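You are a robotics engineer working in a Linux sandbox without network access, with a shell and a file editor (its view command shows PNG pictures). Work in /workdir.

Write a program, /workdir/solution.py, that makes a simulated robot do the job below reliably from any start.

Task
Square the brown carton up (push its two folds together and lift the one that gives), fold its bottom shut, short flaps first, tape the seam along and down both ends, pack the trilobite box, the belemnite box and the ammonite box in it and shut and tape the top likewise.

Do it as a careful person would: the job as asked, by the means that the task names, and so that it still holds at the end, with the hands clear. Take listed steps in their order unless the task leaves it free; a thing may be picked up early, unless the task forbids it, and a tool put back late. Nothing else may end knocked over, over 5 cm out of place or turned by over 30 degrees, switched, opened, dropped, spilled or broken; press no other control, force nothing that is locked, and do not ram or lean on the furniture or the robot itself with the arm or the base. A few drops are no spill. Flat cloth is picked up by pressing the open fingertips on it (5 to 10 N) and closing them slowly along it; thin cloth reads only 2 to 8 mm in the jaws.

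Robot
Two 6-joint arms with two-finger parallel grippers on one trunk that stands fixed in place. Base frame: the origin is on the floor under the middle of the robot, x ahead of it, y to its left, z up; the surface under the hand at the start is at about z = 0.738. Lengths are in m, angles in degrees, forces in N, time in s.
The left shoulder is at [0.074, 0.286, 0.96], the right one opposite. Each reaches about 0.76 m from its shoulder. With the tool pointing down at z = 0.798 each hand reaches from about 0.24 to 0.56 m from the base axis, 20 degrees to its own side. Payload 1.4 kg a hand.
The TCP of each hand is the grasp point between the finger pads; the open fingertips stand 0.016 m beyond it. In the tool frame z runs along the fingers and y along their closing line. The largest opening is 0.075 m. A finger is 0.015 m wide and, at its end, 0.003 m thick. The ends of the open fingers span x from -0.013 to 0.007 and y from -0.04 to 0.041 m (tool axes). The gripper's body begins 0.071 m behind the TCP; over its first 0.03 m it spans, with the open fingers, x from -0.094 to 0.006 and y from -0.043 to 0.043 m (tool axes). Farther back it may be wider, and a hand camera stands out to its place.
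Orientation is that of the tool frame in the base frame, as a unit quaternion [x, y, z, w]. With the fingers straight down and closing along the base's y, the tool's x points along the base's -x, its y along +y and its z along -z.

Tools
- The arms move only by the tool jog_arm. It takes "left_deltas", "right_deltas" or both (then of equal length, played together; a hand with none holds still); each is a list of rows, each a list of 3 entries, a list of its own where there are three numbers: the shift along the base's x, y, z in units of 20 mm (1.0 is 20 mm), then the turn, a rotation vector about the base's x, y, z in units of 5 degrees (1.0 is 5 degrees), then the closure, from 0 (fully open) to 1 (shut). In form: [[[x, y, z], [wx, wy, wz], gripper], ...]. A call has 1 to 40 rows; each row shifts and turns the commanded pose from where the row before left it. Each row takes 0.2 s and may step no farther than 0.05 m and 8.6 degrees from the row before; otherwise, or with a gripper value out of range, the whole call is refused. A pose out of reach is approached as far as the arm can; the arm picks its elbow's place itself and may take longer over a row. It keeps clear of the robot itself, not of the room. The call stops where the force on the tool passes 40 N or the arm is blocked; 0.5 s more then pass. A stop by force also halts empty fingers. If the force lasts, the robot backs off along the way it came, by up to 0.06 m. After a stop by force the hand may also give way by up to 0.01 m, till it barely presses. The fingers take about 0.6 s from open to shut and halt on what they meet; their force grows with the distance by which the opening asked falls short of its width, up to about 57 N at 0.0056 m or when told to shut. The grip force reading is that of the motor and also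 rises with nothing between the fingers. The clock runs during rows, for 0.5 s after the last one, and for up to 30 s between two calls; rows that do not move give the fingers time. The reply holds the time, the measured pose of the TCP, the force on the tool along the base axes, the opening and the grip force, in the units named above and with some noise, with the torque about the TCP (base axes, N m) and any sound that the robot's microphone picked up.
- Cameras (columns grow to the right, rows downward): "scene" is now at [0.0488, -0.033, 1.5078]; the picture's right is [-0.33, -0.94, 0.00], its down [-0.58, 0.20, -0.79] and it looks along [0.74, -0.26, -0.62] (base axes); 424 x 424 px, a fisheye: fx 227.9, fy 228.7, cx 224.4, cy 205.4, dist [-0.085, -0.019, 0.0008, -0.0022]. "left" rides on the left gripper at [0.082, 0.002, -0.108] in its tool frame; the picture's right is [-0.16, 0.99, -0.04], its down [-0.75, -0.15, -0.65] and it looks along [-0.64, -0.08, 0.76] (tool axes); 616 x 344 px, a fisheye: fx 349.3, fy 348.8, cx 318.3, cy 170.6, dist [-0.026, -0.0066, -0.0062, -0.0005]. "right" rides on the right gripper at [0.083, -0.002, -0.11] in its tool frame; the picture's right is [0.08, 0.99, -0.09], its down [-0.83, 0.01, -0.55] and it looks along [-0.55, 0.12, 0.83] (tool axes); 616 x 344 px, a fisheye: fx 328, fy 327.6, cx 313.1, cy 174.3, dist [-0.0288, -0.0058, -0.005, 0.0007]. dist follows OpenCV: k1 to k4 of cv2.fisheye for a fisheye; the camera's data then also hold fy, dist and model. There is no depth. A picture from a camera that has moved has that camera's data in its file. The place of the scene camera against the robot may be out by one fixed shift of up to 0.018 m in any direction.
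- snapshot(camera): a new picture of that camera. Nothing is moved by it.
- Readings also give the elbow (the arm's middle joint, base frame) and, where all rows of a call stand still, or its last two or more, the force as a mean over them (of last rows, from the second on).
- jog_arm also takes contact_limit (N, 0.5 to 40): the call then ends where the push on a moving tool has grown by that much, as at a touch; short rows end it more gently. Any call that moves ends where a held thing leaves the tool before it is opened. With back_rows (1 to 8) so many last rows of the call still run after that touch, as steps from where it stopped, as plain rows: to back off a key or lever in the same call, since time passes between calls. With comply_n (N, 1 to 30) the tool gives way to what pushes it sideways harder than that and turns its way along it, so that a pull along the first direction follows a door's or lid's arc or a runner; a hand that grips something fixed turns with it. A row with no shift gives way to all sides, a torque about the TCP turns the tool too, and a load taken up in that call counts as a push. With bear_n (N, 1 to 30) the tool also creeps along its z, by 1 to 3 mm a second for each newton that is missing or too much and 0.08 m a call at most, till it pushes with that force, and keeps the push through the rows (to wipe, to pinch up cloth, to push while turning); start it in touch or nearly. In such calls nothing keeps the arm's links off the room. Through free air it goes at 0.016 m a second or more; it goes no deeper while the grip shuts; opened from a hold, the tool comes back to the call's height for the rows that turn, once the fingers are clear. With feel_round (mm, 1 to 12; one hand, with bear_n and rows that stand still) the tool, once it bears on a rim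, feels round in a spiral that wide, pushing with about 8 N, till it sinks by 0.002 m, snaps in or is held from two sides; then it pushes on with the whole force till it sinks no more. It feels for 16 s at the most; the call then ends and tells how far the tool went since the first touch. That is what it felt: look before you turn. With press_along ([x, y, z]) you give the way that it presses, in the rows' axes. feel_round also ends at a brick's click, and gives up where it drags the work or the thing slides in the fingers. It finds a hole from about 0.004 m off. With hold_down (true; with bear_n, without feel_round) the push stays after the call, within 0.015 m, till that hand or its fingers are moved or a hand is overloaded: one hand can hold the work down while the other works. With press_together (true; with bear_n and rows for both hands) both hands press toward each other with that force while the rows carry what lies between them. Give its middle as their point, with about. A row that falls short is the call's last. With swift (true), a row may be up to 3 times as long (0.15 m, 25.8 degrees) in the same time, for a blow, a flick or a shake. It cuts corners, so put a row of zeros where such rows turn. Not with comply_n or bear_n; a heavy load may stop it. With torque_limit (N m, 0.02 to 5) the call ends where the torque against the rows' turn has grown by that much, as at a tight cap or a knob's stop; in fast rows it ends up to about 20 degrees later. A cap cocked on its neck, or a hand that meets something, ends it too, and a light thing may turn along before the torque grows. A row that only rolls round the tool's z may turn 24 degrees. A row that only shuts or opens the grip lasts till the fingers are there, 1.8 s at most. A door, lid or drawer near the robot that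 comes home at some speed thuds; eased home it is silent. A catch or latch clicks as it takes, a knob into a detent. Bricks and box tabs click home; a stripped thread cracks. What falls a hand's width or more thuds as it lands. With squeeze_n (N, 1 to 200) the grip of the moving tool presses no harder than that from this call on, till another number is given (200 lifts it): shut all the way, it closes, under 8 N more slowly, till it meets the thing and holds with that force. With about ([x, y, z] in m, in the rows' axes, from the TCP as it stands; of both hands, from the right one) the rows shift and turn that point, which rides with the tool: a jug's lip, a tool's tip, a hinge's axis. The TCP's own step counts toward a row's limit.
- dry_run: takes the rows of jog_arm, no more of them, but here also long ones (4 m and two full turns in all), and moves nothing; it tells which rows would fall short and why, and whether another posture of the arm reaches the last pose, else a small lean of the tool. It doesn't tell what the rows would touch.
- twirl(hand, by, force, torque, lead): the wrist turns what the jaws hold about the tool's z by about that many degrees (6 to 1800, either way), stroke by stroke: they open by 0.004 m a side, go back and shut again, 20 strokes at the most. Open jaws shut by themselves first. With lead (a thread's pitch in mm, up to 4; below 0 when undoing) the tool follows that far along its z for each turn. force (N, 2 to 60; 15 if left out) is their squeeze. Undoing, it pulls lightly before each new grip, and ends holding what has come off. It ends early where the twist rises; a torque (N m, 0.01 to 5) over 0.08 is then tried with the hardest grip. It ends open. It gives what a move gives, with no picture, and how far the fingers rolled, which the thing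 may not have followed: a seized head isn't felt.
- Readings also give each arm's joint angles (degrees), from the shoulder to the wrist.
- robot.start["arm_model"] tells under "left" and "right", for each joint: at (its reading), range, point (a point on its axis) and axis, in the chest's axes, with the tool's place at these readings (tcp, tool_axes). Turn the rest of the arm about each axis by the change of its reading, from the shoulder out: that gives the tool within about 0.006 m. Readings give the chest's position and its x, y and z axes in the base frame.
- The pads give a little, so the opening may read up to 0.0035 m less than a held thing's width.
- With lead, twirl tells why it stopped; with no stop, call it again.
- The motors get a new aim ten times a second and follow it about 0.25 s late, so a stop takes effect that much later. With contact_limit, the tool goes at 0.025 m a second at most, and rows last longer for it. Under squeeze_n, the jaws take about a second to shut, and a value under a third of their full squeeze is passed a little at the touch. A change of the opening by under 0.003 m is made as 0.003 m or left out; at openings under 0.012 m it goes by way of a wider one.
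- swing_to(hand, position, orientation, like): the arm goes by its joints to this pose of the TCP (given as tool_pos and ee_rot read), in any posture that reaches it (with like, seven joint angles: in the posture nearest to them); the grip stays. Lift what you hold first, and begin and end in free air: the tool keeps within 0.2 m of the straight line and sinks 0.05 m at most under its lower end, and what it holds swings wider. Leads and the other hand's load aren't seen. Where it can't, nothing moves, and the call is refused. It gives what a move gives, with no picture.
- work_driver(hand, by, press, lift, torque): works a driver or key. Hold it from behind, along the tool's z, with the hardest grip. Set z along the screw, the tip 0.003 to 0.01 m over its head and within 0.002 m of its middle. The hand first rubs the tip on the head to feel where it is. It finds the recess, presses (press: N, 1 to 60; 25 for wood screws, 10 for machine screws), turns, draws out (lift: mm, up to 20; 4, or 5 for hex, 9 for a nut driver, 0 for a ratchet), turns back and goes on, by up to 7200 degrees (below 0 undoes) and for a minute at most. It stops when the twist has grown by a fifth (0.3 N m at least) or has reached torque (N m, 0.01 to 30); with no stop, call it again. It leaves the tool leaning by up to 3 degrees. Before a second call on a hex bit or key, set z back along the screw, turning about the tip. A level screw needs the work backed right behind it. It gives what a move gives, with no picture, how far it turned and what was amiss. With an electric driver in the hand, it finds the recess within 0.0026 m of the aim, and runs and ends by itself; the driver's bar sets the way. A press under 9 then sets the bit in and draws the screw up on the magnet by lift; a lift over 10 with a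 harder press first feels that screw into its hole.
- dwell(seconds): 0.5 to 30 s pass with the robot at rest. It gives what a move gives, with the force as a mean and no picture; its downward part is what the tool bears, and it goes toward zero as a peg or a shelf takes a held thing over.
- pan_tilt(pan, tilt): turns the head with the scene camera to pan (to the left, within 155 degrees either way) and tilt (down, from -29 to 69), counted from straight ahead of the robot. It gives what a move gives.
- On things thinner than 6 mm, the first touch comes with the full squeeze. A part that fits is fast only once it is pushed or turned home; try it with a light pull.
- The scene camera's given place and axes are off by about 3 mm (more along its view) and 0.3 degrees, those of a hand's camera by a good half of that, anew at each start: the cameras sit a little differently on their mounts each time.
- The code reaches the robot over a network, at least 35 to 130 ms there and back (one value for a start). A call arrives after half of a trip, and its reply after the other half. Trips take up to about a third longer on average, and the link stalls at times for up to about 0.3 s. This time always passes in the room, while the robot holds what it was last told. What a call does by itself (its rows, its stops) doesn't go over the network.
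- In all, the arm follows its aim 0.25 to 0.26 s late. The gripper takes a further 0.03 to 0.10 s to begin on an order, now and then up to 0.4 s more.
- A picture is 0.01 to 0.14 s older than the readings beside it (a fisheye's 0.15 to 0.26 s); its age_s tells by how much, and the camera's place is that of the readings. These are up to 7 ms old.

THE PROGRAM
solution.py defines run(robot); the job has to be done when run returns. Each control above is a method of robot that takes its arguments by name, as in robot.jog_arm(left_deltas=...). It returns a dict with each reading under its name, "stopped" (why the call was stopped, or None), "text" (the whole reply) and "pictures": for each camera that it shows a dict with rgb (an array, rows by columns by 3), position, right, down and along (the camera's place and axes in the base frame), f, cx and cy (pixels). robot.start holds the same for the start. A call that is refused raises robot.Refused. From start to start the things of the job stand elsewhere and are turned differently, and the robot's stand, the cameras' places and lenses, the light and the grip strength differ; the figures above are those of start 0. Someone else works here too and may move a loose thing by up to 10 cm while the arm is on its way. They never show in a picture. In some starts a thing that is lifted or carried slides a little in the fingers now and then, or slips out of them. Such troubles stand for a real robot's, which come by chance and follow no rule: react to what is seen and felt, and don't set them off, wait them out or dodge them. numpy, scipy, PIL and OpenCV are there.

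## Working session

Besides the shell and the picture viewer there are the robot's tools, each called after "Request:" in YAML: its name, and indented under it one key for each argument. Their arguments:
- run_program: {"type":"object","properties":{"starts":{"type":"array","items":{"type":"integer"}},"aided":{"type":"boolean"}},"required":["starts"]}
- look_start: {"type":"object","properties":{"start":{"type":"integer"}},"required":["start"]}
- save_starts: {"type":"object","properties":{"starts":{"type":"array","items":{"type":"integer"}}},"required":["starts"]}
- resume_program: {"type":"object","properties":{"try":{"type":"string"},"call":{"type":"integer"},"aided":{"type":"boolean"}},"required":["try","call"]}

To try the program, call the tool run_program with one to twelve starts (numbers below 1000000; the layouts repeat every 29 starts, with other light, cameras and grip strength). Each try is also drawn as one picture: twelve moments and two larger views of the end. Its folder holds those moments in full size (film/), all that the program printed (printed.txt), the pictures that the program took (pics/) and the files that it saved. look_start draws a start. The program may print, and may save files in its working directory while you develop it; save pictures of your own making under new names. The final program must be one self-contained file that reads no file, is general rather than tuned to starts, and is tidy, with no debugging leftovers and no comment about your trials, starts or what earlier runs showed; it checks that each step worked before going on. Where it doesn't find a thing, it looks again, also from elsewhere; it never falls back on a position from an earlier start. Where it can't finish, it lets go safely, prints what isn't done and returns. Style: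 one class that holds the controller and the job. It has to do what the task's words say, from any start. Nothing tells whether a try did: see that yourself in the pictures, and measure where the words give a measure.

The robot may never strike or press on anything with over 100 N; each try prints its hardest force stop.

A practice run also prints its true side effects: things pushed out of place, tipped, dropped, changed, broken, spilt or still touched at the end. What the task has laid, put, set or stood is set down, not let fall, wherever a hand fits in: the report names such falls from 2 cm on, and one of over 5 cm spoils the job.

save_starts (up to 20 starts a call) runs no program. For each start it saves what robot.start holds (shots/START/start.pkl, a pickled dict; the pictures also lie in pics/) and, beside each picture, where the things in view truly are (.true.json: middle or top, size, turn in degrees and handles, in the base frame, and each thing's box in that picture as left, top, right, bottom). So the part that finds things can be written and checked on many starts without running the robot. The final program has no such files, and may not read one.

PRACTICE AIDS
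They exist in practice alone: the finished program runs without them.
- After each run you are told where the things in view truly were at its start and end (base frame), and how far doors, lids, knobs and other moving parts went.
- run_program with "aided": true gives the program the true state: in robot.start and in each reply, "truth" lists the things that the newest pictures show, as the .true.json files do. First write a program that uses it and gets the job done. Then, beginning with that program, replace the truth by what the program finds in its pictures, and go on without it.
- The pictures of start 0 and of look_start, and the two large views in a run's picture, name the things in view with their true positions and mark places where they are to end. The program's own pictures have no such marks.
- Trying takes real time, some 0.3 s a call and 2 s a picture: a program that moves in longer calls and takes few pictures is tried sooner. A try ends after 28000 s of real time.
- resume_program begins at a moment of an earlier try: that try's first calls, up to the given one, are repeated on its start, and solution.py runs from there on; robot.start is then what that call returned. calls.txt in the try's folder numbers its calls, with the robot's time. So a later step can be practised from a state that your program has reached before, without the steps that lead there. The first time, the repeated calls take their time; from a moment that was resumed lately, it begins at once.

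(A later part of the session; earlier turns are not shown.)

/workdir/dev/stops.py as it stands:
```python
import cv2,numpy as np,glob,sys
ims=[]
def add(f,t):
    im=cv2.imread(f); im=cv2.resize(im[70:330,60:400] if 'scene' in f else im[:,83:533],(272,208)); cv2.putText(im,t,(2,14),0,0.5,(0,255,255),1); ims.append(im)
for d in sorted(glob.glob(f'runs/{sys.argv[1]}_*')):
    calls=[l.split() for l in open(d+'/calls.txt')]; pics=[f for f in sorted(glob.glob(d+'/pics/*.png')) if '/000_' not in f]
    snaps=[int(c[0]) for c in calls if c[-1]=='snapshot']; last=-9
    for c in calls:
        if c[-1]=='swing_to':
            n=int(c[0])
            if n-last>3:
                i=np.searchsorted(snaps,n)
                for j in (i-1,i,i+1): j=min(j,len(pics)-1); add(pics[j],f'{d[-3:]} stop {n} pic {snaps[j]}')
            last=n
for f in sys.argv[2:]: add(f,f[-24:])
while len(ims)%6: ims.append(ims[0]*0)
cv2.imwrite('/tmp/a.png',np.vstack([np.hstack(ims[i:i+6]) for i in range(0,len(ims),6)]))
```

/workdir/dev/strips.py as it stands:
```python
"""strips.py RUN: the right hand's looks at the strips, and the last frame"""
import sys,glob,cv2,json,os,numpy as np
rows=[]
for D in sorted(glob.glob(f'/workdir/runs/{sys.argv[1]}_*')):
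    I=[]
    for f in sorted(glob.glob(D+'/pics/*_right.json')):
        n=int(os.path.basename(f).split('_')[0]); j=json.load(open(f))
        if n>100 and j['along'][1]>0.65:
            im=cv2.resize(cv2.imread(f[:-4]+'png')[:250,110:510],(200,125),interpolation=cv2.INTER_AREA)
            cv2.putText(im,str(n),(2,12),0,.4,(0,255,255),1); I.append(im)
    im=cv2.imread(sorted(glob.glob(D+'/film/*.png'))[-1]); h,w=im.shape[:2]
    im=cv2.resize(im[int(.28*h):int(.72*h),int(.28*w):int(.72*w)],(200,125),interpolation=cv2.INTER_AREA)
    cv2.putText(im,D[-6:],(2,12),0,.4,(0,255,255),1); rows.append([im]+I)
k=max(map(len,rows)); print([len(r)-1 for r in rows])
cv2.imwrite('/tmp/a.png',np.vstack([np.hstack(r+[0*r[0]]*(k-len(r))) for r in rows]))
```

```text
truly, parts that move: brown carton front bottom flap turns from 90 (shut) to 0 (open) degrees: 0 at the start, 0 to 90.4 on the way, 90 at the end; brown carton left bottom flap turns from 90 (shut) to 0 (open) degrees: 0 at the start, 0 to 111.1 on the way, 89.7 at the end; brown carton back bottom flap turns from 90 (shut) to 0 (open) degrees: 0 at the start, -4.5 to 90.4 on the way, 90 at the end; brown carton left wall turns from 90 (shut) to 0 (open) degrees: 2 at the start, 2 to 135 on the way, 87.6 at the end; brown carton right bottom flap turns from 90 (shut) to 0 (open) degrees: -0 at the start, -0 to 113.1 on the way, 89.7 at the end; brown carton back wall turns from 90 (shut) to 0 (open) degrees: 178 at the start, 45 to 178 on the way, 92.4 at the end; brown carton left top flap turns from 90 (shut) to 0 (open) degrees: 0 at the start, 0 to 110.3 on the way, 90 at the end; brown carton front top flap turns from 90 (shut) to 0 (open) degrees: 0 at the start, -4 to 90.4 on the way, 90.3 at the end

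start 500216: the program ran to its end; ended at 1070 s after 572 calls; force stops 0; side effects: none; picture: runs/163_start500216/film.png
truly, at the start (base frame, m): brown carton middle [0.377, -0.115, 0.732], turned -84.0 degrees; trilobite box middle [0.298, 0.067, 0.756], turned 34.0 degrees; brown carton inside top [0.338, -0.12, 0.803], turned -84.0 degrees; belemnite box middle [0.371, 0.117, 0.756], turned -65.0 degrees; ammonite box middle [0.439, 0.177, 0.756], turned 133.0 degrees; brown carton left bottom flap middle [0.297, -0.094, 0.738], turned to 0.0 degrees (shut 90.0, open 0.0); brown carton front bottom flap middle [0.296, -0.124, 0.732], turned to 0.0 degrees (shut 90.0, open 0.0); brown carton left wall middle [0.374, -0.085, 0.738], turned to 2.0 degrees (shut 90.0, open 0.0); loan board middle [0.357, 0.12, 0.736], turned 123.0 degrees; brown carton back bottom flap middle [0.311, -0.263, 0.741], turned to 0.0 degrees (shut 90.0, open 0.0); brown carton back wall middle [0.392, -0.255, 0.741], turned to 178.0 degrees (shut 90.0, open 0.0); brown carton left top flap middle [0.451, -0.077, 0.738], turned to 0.0 degrees (shut 90.0, open 0.0); brown carton front top flap middle [0.458, -0.107, 0.732], turned to 0.0 degrees (shut 90.0, open 0.0); brown carton back top flap middle [0.473, -0.246, 0.741], turned to 0.0 degrees (shut 90.0, open 0.0); carton leaflet middle [0.707, -0.127, 0.863], turned -80.0 degrees
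truly, at the end (base frame, m): brown carton middle [0.534, -0.189, 0.777], turned -87.0 degrees; ammonite box middle [0.482, -0.195, 0.752], turned 4.0 degrees; brown carton right top flap middle [0.465, -0.262, 0.819], turned to 90.0 degrees (shut 90.0, open 0.0); brown carton right wall middle [0.468, -0.298, 0.777], turned to 87.2 degrees (shut 90.0, open 0.0); red tape gun middle [0.474, -0.501, 0.759], turned -13.0 degrees; brown carton back top flap middle [0.427, -0.201, 0.823], turned to 90.3 degrees (shut 90.0, open 0.0); brown carton back wall middle [0.391, -0.203, 0.777], turned to 92.8 degrees (shut 90.0, open 0.0); brown carton front top flap middle [0.499, -0.191, 0.823], turned to 90.3 degrees (shut 90.0, open 0.0); brown carton left top flap middle [0.461, -0.13, 0.819], turned to 90.0 degrees (shut 90.0, open 0.0); loan board middle [0.357, 0.121, 0.736], turned 123.0 degrees
truly, parts that move: brown carton left bottom flap turns from 90 (shut) to 0 (open) degrees: 0 at the start, 0 to 110.5 on the way, 89.7 at the end; brown carton front bottom flap turns from 90 (shut) to 0 (open) degrees: 0 at the start, 0 to 90.4 on the way, 90 at the end; brown carton left wall turns from 90 (shut) to 0 (open) degrees: 2 at the start, 2 to 135 on the way, 87.2 at the end; brown carton back bottom flap turns from 90 (shut) to 0 (open) degrees: 0 at the start, -4 to 90.4 on the way, 90 at the end; brown carton back wall turns from 90 (shut) to 0 (open) degrees: 178 at the start, 45 to 178 on the way, 92.8 at the end; brown carton left top flap turns from 90 (shut) to 0 (open) degrees: 0 at the start, 0 to 112.9 on the way, 90 at the end; brown carton front top flap turns from 90 (shut) to 0 (open) degrees: 0 at the start, -3.5 to 90.4 on the way, 90.3 at the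 end; brown carton back top flap turns from 90 (shut) to 0 (open) degrees: 0 at the start, -10 to 90.4 on the way, 90.3 at the end

start 500217: the program ran to its end; ended at 1000 s after 519 calls; force stops 0; side effects: none; picture: runs/163_start500217/film.png
truly, at the start (base frame, m): brown carton middle [0.38, -0.15, 0.74], turned -74.0 degrees; trilobite box middle [0.382, 0.031, 0.766], turned 11.0 degrees; brown carton inside top [0.342, -0.161, 0.811], turned -74.0 degrees; belemnite box middle [0.353, 0.096, 0.766], turned -2.0 degrees; ammonite box middle [0.329, 0.193, 0.766], turned 33.0 degrees; loan board middle [0.357, 0.112, 0.744], turned -158.0 degrees; brown carton left bottom flap middle [0.297, -0.142, 0.746], turned to 0.0 degrees (shut 90.0, open 0.0); brown carton left wall middle [0.371, -0.121, 0.746], turned to 2.0 degrees (shut 90.0, open 0.0); brown carton front bottom flap middle [0.302, -0.172, 0.74], turned to 0.0 degrees (shut 90.0, open 0.0); brown carton back wall middle [0.419, -0.284, 0.749], turned to 178.0 degrees (shut 90.0, open 0.0); brown carton back bottom flap middle [0.341, -0.307, 0.749], turned to 0.0 degrees (shut 90.0, open 0.0); brown carton left top flap middle [0.446, -0.099, 0.746], turned to 0.0 degrees (shut 90.0, open 0.0); brown carton front top flap middle [0.458, -0.127, 0.74], turned to 0.0 degrees (shut 90.0, open 0.0); brown carton back top flap middle [0.497, -0.261, 0.749], turned to 0.0 degrees (shut 90.0, open 0.0); red tape gun middle [0.364, -0.517, 0.767], turned -9.0 degrees; carton leaflet middle [0.711, -0.285, 0.871], turned -84.0 degrees
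truly, at the end (base frame, m): brown carton middle [0.528, -0.185, 0.785], turned -84.0 degrees; ammonite box middle [0.48, -0.197, 0.761], turned 7.0 degrees; red tape gun middle [0.363, -0.519, 0.767], turned -8.0 degrees; brown carton right top flap middle [0.463, -0.262, 0.827], turned to 90.0 degrees (shut 90.0, open 0.0); brown carton right wall middle [0.468, -0.297, 0.785], turned to 87.2 degrees (shut 90.0, open 0.0); brown carton back top flap middle [0.422, -0.203, 0.831], turned to 90.3 degrees (shut 90.0, open 0.0); brown carton back wall middle [0.386, -0.207, 0.785], turned to 92.8 degrees (shut 90.0, open 0.0); brown carton right bottom flap middle [0.463, -0.262, 0.743], turned to 89.7 degrees (shut 90.0, open 0.0); brown carton front top flap middle [0.493, -0.189, 0.831], turned to 90.3 degrees (shut 90.0, open 0.0); brown carton back bottom flap middle [0.422, -0.203, 0.74], turned to 90.0 degrees (shut 90.0, open 0.0); brown carton left top flap middle [0.452, -0.13, 0.827], turned to 90.0 degrees (shut 90.0, open 0.0); loan board middle [0.357, 0.112, 0.744], turned -158.0 degrees
truly, parts that move: brown carton left bottom flap turns from 90 (shut) to 0 (open) degrees: 0 at the start, 0 to 109.9 on the way, 89.7 at the end; brown carton left wall turns from 90 (shut) to 0 (open) degrees: 2 at the start, 2 to 135 on the way, 87.2 at the end; brown carton front bottom flap turns from 90 (shut) to 0 (open) degrees: 0 at the start, -0.3 to 90.4 on the way, 90 at the end; brown carton back wall turns from 90 (shut) to 0 (open) degrees: 178 at the start, 45 to 178 on the way, 92.8 at the end; brown carton back bottom flap turns from 90 (shut) to 0 (open) degrees: 0 at the start, -3.9 to 90.4 on the way, 90 at the end; brown carton left top flap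 turns from 90 (shut) to 0 (open) degrees: 0 at the start, 0 to 110.7 on the way, 90 at the end; brown carton front top flap turns from 90 (shut) to 0 (open) degrees: 0 at the start, -2.9 to 90.4 on the way, 90.3 at the end; brown carton back top flap turns from 90 (shut) to 0 (open) degrees: 0 at the start, -7.5 to 90.4 on the way, 90.3 at the end

start 500218: the program ran to its end; ended at 974 s after 523 calls; force stops 0; side effects: none; picture: runs/163_start500218/film.png
truly, at the start (base frame, m): brown carton middle [0.49, -0.172, 0.733], turned -105.0 degrees; trilobite box middle [0.536, 0.016, 0.755], turned -36.0 degrees; brown carton inside top [0.452, -0.162, 0.804], turned -105.0 degrees; belemnite box middle [0.363, 0.049, 0.755], turned 148.0 degrees; ammonite box middle [0.458, 0.051, 0.755], turned 79.0 degrees; brown carton back bottom flap middle [0.375, -0.286, 0.741], turned to 0.0 degrees (shut 90.0, open 0.0); brown carton right bottom flap middle [0.371, -0.316, 0.735], turned to -0.0 degrees (shut 90.0, open 0.0); brown carton front bottom flap middle [0.412, -0.151, 0.733], turned to 0.0 degrees (shut 90.0, open 0.0); brown carton left bottom flap middle [0.423, -0.123, 0.739], turned to 0.0 degrees (shut 90.0, open 0.0); brown carton back wall middle [0.453, -0.307, 0.741], turned to 178.0 degrees (shut 90.0, open 0.0); brown carton left wall middle [0.498, -0.143, 0.739], turned to 2.0 degrees (shut 90.0, open 0.0); brown carton back top flap middle [0.532, -0.329, 0.741], turned to 0.0 degrees (shut 90.0, open 0.0); brown carton front top flap middle [0.569, -0.193, 0.733], turned to 0.0 degrees (shut 90.0, open 0.0); brown carton left top flap middle [0.573, -0.163, 0.739], turned to 0.0 degrees (shut 90.0, open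 0.0); loan board middle [0.451, 0.044, 0.736], turned -109.0 degrees
truly, at the end (base frame, m): brown carton middle [0.53, -0.197, 0.778], turned -83.0 degrees; ammonite box middle [0.481, -0.21, 0.751], turned 5.0 degrees; brown carton right top flap middle [0.465, -0.274, 0.82], turned to 90.0 degrees (shut 90.0, open 0.0); brown carton back top flap middle [0.424, -0.215, 0.824], turned to 90.3 degrees (shut 90.0, open 0.0); brown carton right wall middle [0.471, -0.309, 0.778], turned to 87.4 degrees (shut 90.0, open 0.0); brown carton back wall middle [0.388, -0.219, 0.778], turned to 92.6 degrees (shut 90.0, open 0.0); red tape gun middle [0.481, -0.606, 0.76], turned 7.0 degrees; brown carton front top flap middle [0.495, -0.201, 0.824], turned to 90.3 degrees (shut 90.0, open 0.0); brown carton left top flap middle [0.453, -0.142, 0.82], turned to 90.0 degrees (shut 90.0, open 0.0); brown carton left wall middle [0.447, -0.107, 0.778], turned to 87.4 degrees (shut 90.0, open 0.0)
truly, parts that move: brown carton back bottom flap turns from 90 (shut) to 0 (open) degrees: 0 at the start, -5.3 to 90.4 on the way, 90 at the end; brown carton right bottom flap turns from 90 (shut) to 0 (open) degrees: -0 at the start, -0 to 113.9 on the way, 89.7 at the end; brown carton front bottom flap turns from 90 (shut) to 0 (open) degrees: 0 at the start, -0.1 to 90.4 on the way, 90 at the end; brown carton left bottom flap turns from 90 (shut) to 0 (open) degrees: 0 at the start, 0 to 109.5 on the way, 89.7 at the end; brown carton back wall turns from 90 (shut) to 0 (open) degrees: 178 at the start, 45 to 178 on the way, 92.6 at the end; brown carton left wall turns from 90 (shut) to 0 (open) degrees: 2 at the start, 2 to 135 on the way, 87.4 at the end; brown carton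 back top flap turns from 90 (shut) to 0 (open) degrees: 0 at the start, 0 to 90.4 on the way, 90.3 at the end; brown carton front top flap turns from 90 (shut) to 0 (open) degrees: 0 at the start, -3.8 to 90.4 on the way, 90.3 at the end

start 500219: the program ran to its end; ended at 1036 s after 549 calls; force stops 0; side effects: none; picture: runs/163_start500219/film.png
truly, at the start (base frame, m): brown carton middle [0.38, -0.174, 0.732], turned -71.0 degrees; trilobite box middle [0.425, 0.197, 0.755], turned -160.0 degrees; brown carton inside top [0.343, -0.187, 0.804], turned -71.0 degrees; belemnite box middle [0.382, 0.258, 0.755], turned -151.0 degrees; ammonite box middle [0.44, 0.122, 0.755], turned 38.0 degrees; loan board middle [0.419, 0.191, 0.736], turned 23.0 degrees; brown carton left bottom flap middle [0.297, -0.172, 0.738], turned to 0.0 degrees (shut 90.0, open 0.0); brown carton left wall middle [0.37, -0.146, 0.738], turned to 2.0 degrees (shut 90.0, open 0.0); brown carton front bottom flap middle [0.303, -0.201, 0.732], turned to 0.0 degrees (shut 90.0, open 0.0); brown carton left top flap middle [0.443, -0.12, 0.738], turned to 0.0 degrees (shut 90.0, open 0.0); brown carton front top flap middle [0.457, -0.147, 0.732], turned to 0.0 degrees (shut 90.0, open 0.0); brown carton back bottom flap middle [0.35, -0.333, 0.741], turned to 0.0 degrees (shut 90.0, open 0.0); brown carton back wall middle [0.427, -0.306, 0.741], turned to 178.0 degrees (shut 90.0, open 0.0); brown carton back top flap middle [0.503, -0.279, 0.741], turned to 0.0 degrees (shut 90.0, open 0.0); red tape gun middle [0.416, -0.493, 0.759], turned -10.0 degrees
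truly, at the end (base frame, m): brown carton middle [0.531, -0.189, 0.778], turned -85.0 degrees; ammonite box middle [0.473, -0.202, 0.753], turned 6.0 degrees; red tape gun middle [0.416, -0.492, 0.759], turned -9.0 degrees; brown carton right top flap middle [0.464, -0.264, 0.819], turned to 90.0 degrees (shut 90.0, open 0.0); brown carton right wall middle [0.468, -0.299, 0.778], turned to 87.3 degrees (shut 90.0, open 0.0); brown carton back top flap middle [0.424, -0.204, 0.823], turned to 90.3 degrees (shut 90.0, open 0.0); brown carton back wall middle [0.388, -0.207, 0.778], turned to 92.7 degrees (shut 90.0, open 0.0); brown carton right bottom flap middle [0.464, -0.264, 0.736], turned to 89.7 degrees (shut 90.0, open 0.0); brown carton front top flap middle [0.495, -0.192, 0.823], turned to 90.3 degrees (shut 90.0, open 0.0); brown carton back bottom flap middle [0.424, -0.204, 0.732], turned to 90.0 degrees (shut 90.0, open 0.0); loan board middle [0.419, 0.191, 0.736], turned 23.0 degrees; brown carton left top flap middle [0.456, -0.132, 0.819], turned to 90.0 degrees (shut 90.0, open 0.0)
truly, parts that move: brown carton left bottom flap turns from 90 (shut) to 0 (open) degrees: 0 at the start, 0 to 111.2 on the way, 89.7 at the end; brown carton left wall turns from 90 (shut) to 0 (open) degrees: 2 at the start, 2 to 135 on the way, 87.3 at the end; brown carton front bottom flap turns from 90 (shut) to 0 (open) degrees: 0 at the start, 0 to 90.4 on the way, 90 at the end; brown carton left top flap turns from 90 (shut) to 0 (open) degrees: 0 at the start, 0 to 110.5 on the way, 90 at the end; brown carton front top flap turns from 90 (shut) to 0 (open) degrees: 0 at the start, -3.1 to 90.4 on the way, 90.3 at the end; brown carton back bottom flap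 turns from 90 (shut) to 0 (open) degrees: 0 at the start, -5.3 to 90.4 on the way, 90 at the end; brown carton back wall turns from 90 (shut) to 0 (open) degrees: 178 at the start, 45 to 178 on the way, 92.7 at the end; brown carton back top flap turns from 90 (shut) to 0 (open) degrees: 0 at the start, -7.9 to 90.4 on the way, 90.3 at the end

start 500222: the program ran to its end; ended at 1021 s after 554 calls; force stops 0; side effects: none; picture: runs/163_start500222/film.png
truly, at the start (base frame, m): brown carton middle [0.326, 0.002, 0.735], turned -89.0 degrees; trilobite box middle [0.413, 0.177, 0.759], turned 69.0 degrees; brown carton inside top [0.287, 0.001, 0.806], turned -89.0 degrees; belemnite box middle [0.506, 0.15, 0.759], turned 80.0 degrees; ammonite box middle [0.336, 0.209, 0.759], turned -120.0 degrees; brown carton front bottom flap middle [0.245, 0.0, 0.735], turned to 0.0 degrees (shut 90.0, open 0.0); brown carton left bottom flap middle [0.248, 0.03, 0.741], turned to 0.0 degrees (shut 90.0, open 0.0); brown carton left wall middle [0.325, 0.032, 0.741], turned to 2.0 degrees (shut 90.0, open 0.0); brown carton back bottom flap middle [0.249, -0.14, 0.743], turned to 0.0 degrees (shut 90.0, open 0.0); brown carton back wall middle [0.33, -0.138, 0.743], turned to 178.0 degrees (shut 90.0, open 0.0); brown carton left top flap middle [0.403, 0.034, 0.741], turned to 0.0 degrees (shut 90.0, open 0.0); brown carton front top flap middle [0.408, 0.004, 0.735], turned to 0.0 degrees (shut 90.0, open 0.0); brown carton back top flap middle [0.411, -0.136, 0.743], turned to 0.0 degrees (shut 90.0, open 0.0); loan board middle [0.421, 0.18, 0.738], turned -106.0 degrees; carton leaflet middle [0.691, -0.106, 0.865], turned -87.0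 degrees
truly, at the end (base frame, m): brown carton middle [0.531, -0.185, 0.78], turned -83.0 degrees; ammonite box middle [0.485, -0.197, 0.754], turned -171.0 degrees; red tape gun middle [0.4, -0.418, 0.762], turned -10.0 degrees; brown carton right top flap middle [0.468, -0.262, 0.822], turned to 90.0 degrees (shut 90.0, open 0.0); brown carton right wall middle [0.473, -0.298, 0.78], turned to 87.7 degrees (shut 90.0, open 0.0); brown carton back top flap middle [0.425, -0.204, 0.826], turned to 90.3 degrees (shut 90.0, open 0.0); brown carton back wall middle [0.39, -0.208, 0.78], turned to 92.3 degrees (shut 90.0, open 0.0); brown carton right bottom flap middle [0.468, -0.262, 0.738], turned to 89.7 degrees (shut 90.0, open 0.0); brown carton front top flap middle [0.496, -0.189, 0.826], turned to 90.3 degrees (shut 90.0, open 0.0); brown carton back bottom flap middle [0.425, -0.204, 0.735], turned to 90.0 degrees (shut 90.0, open 0.0); loan board middle [0.421, 0.18, 0.738], turned -106.0 degrees; brown carton left top flap middle [0.453, -0.131, 0.822], turned to 90.0 degrees (shut 90.0, open 0.0); polishing cloth middle [0.554, -0.671, 0.76], its own corners [[0.536, -0.658, 0.734], [0.585, -0.761, 0.741], [0.57, -0.609, 0.785], [0.563, -0.551, 0.734]], 19% lying open
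truly, parts that move: brown carton front bottom flap turns from 90 (shut) to 0 (open) degrees: 0 at the start, -0.5 to 90.4 on the way, 90 at the end; brown carton left bottom flap turns from 90 (shut) to 0 (open) degrees: 0 at the start, 0 to 113.5 on the way, 89.7 at the end; brown carton left wall turns from 90 (shut) to 0 (open) degrees: 2 at the start, 2 to 135 on the way, 87.7 at the end; brown carton back bottom flap turns from 90 (shut) to 0 (open) degrees: 0 at the start, -3.9 to 90.4 on the way, 90 at the end; brown carton back wall turns from 90 (shut) to 0 (open) degrees: 178 at the start, 45 to 178 on the way, 92.3 at the end; brown carton left top flap turns from 90 (shut) to 0 (open) degrees: 0 at the start, 0 to 112.7 on the way, 90 at the end; brown carton front top flap turns from 90 (shut) to 0 (open) degrees: 0 at the start, -1.5 to 90.4 on the way, 90.3 at the end; brown carton back top flap turns from 90 (shut) to 0 (open) degrees: 0 at the start, -7.7 to 90.4 on the way, 90.3 at the end
```

```bash
cd /workdir; for d in runs/163_*; do echo "${d: -6}: [$(cat $d/printed.txt | head -3)] $(grep swing_to $d/calls.txt | cut -d' ' -f1 | tr '\n' ' ')"; done; python3 dev/stops.py 163; cp /tmp/a.png /tmp/b.png; sed -i 's/>0.65/>0.58/' dev/strips.py; python3 dev/strips.py 163; cmp solution.py /tmp/final_163.py && echo same
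```

```text
500209: [] 43 160 219 439 499 519 
500210: [] 359 
500211: [] 
500212: [] 469 470 
500213: [] 231 266 486 565 
500214: [] 
500215: [] 
500216: [] 
500217: [] 428 486 507 
500218: [] 
500219: [] 
500222: [] 267 
[7, 6, 7, 6, 6, 5, 6, 6, 6, 5, 5, 6]
same
```

View /tmp/a.png

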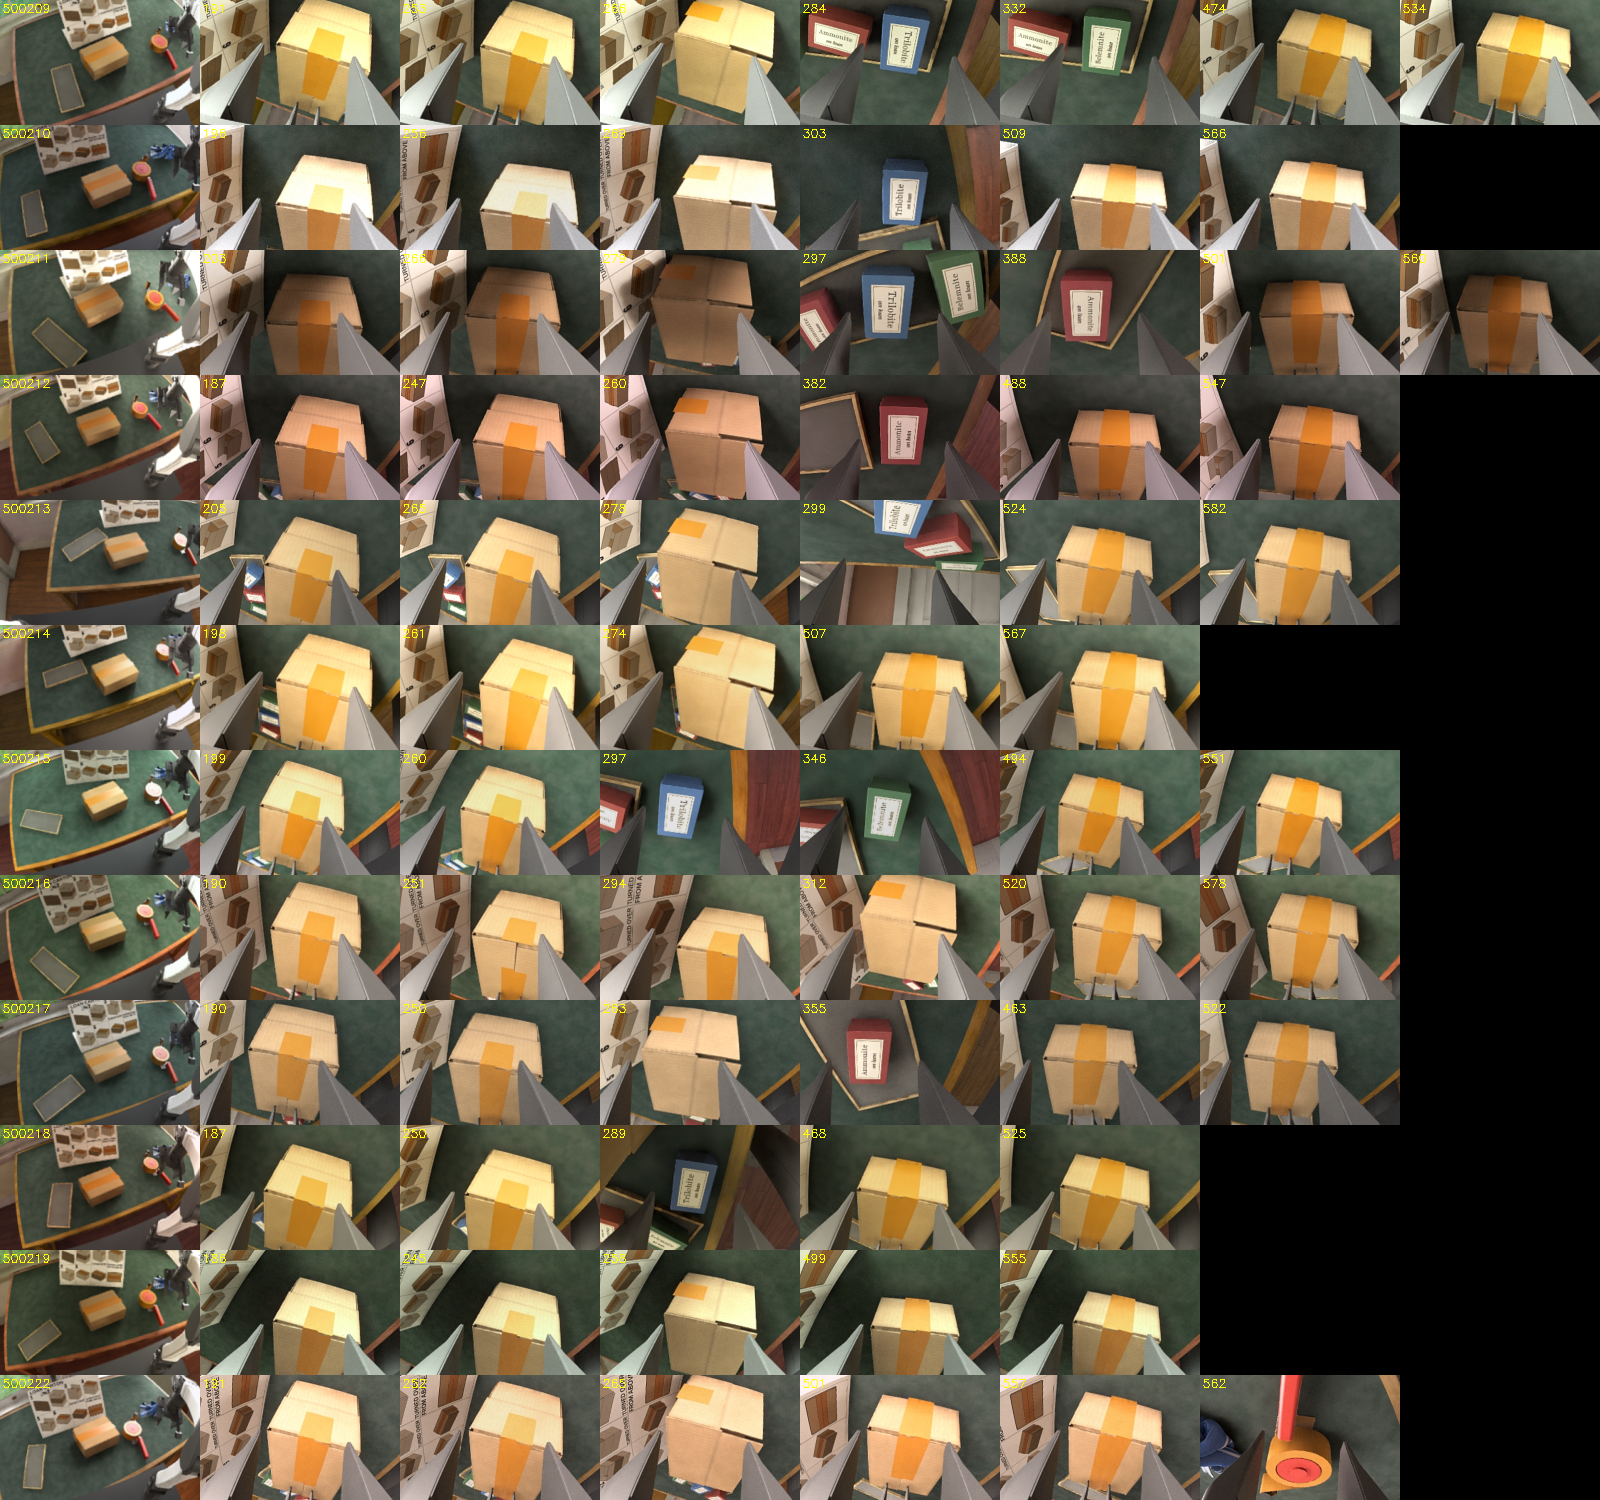

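View /tmp/b.png

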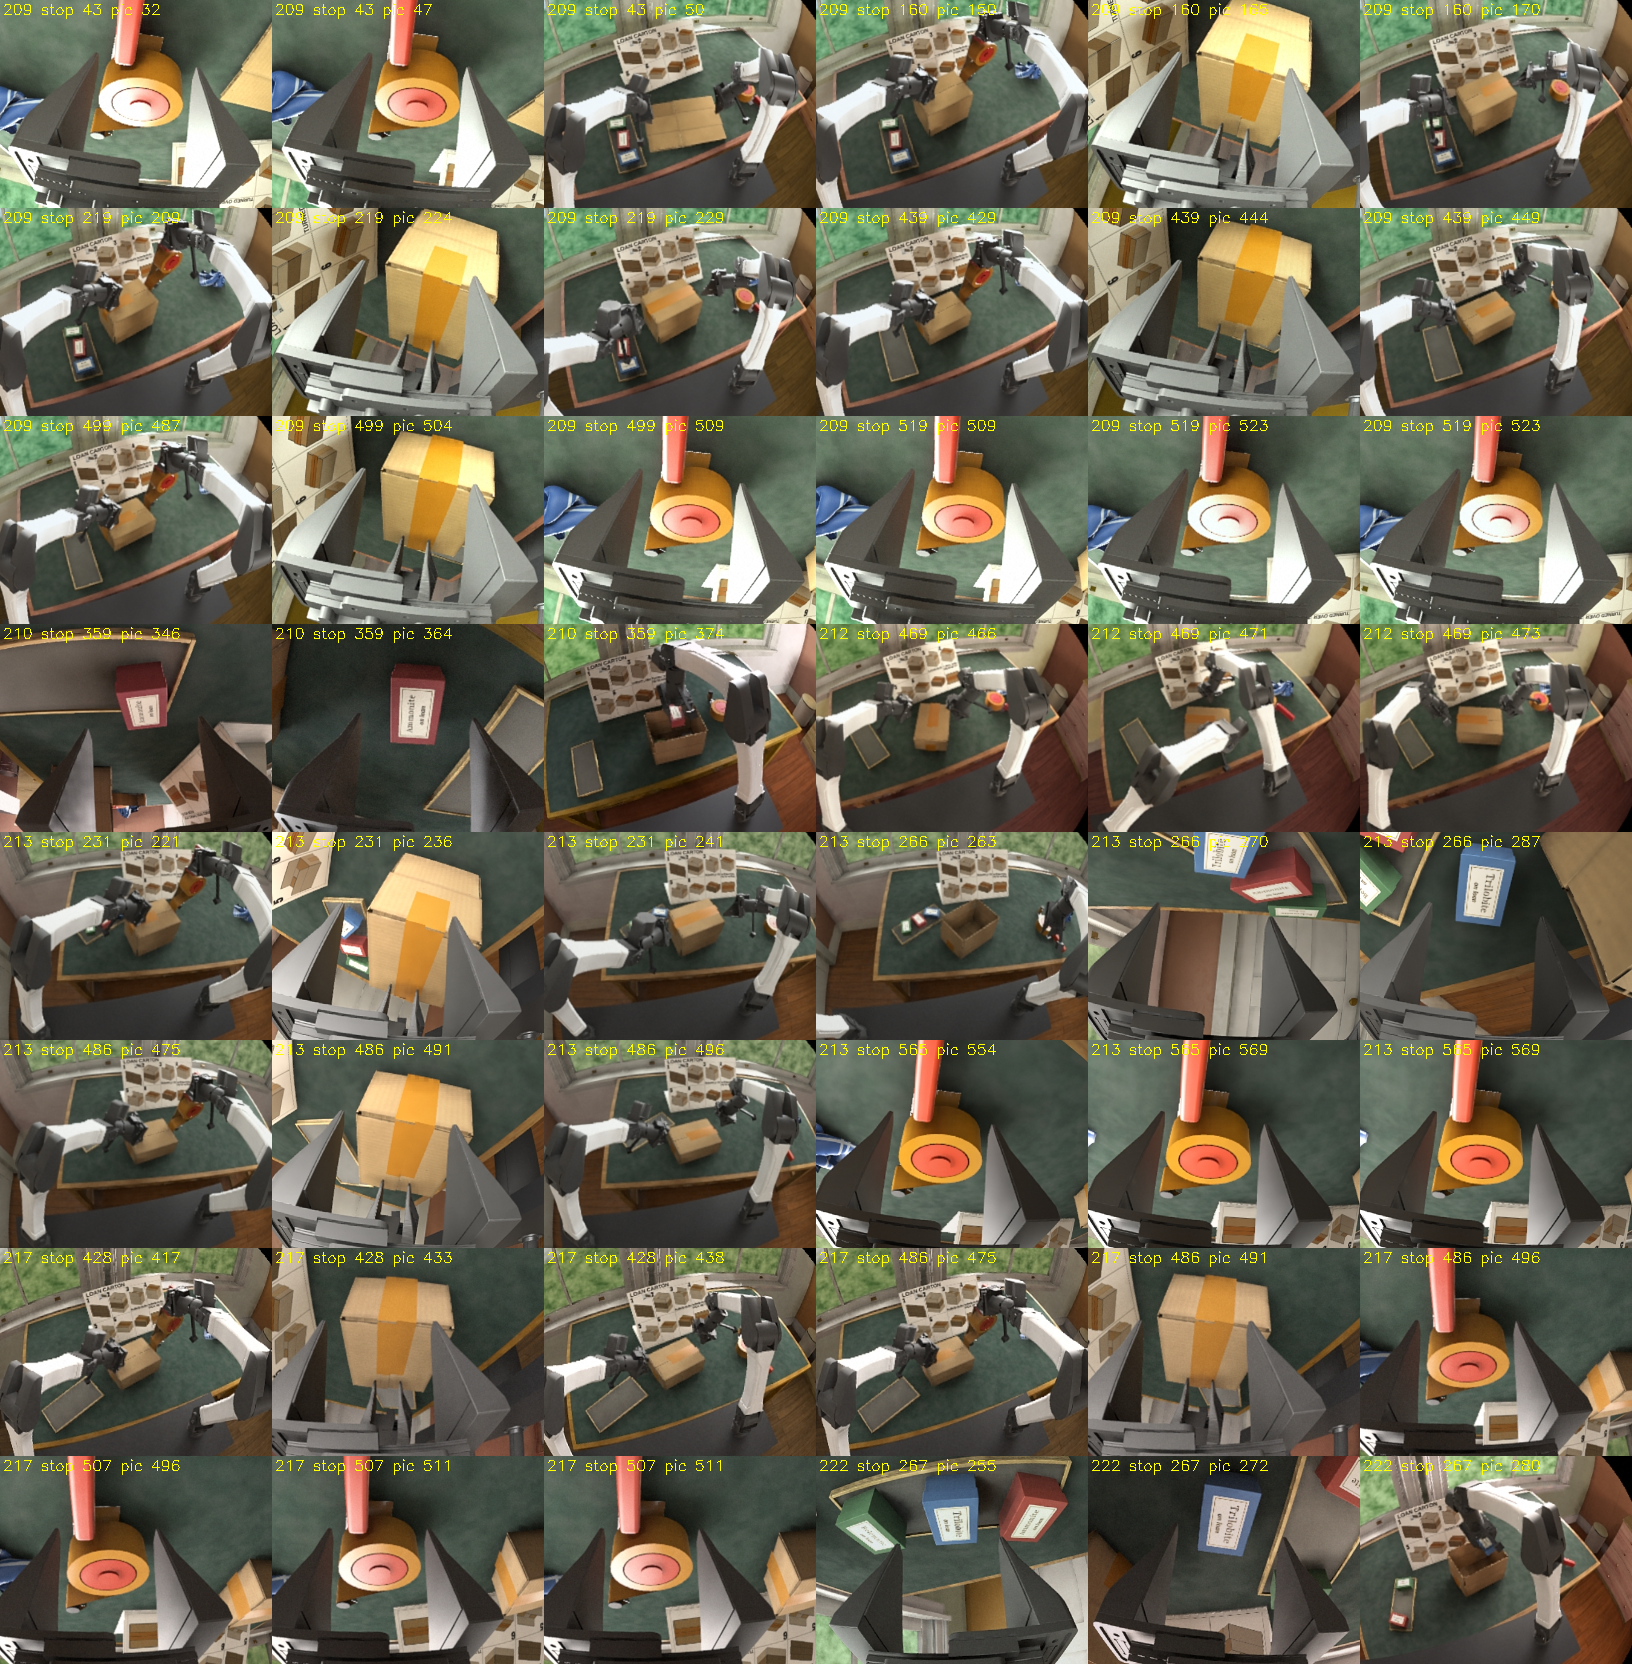

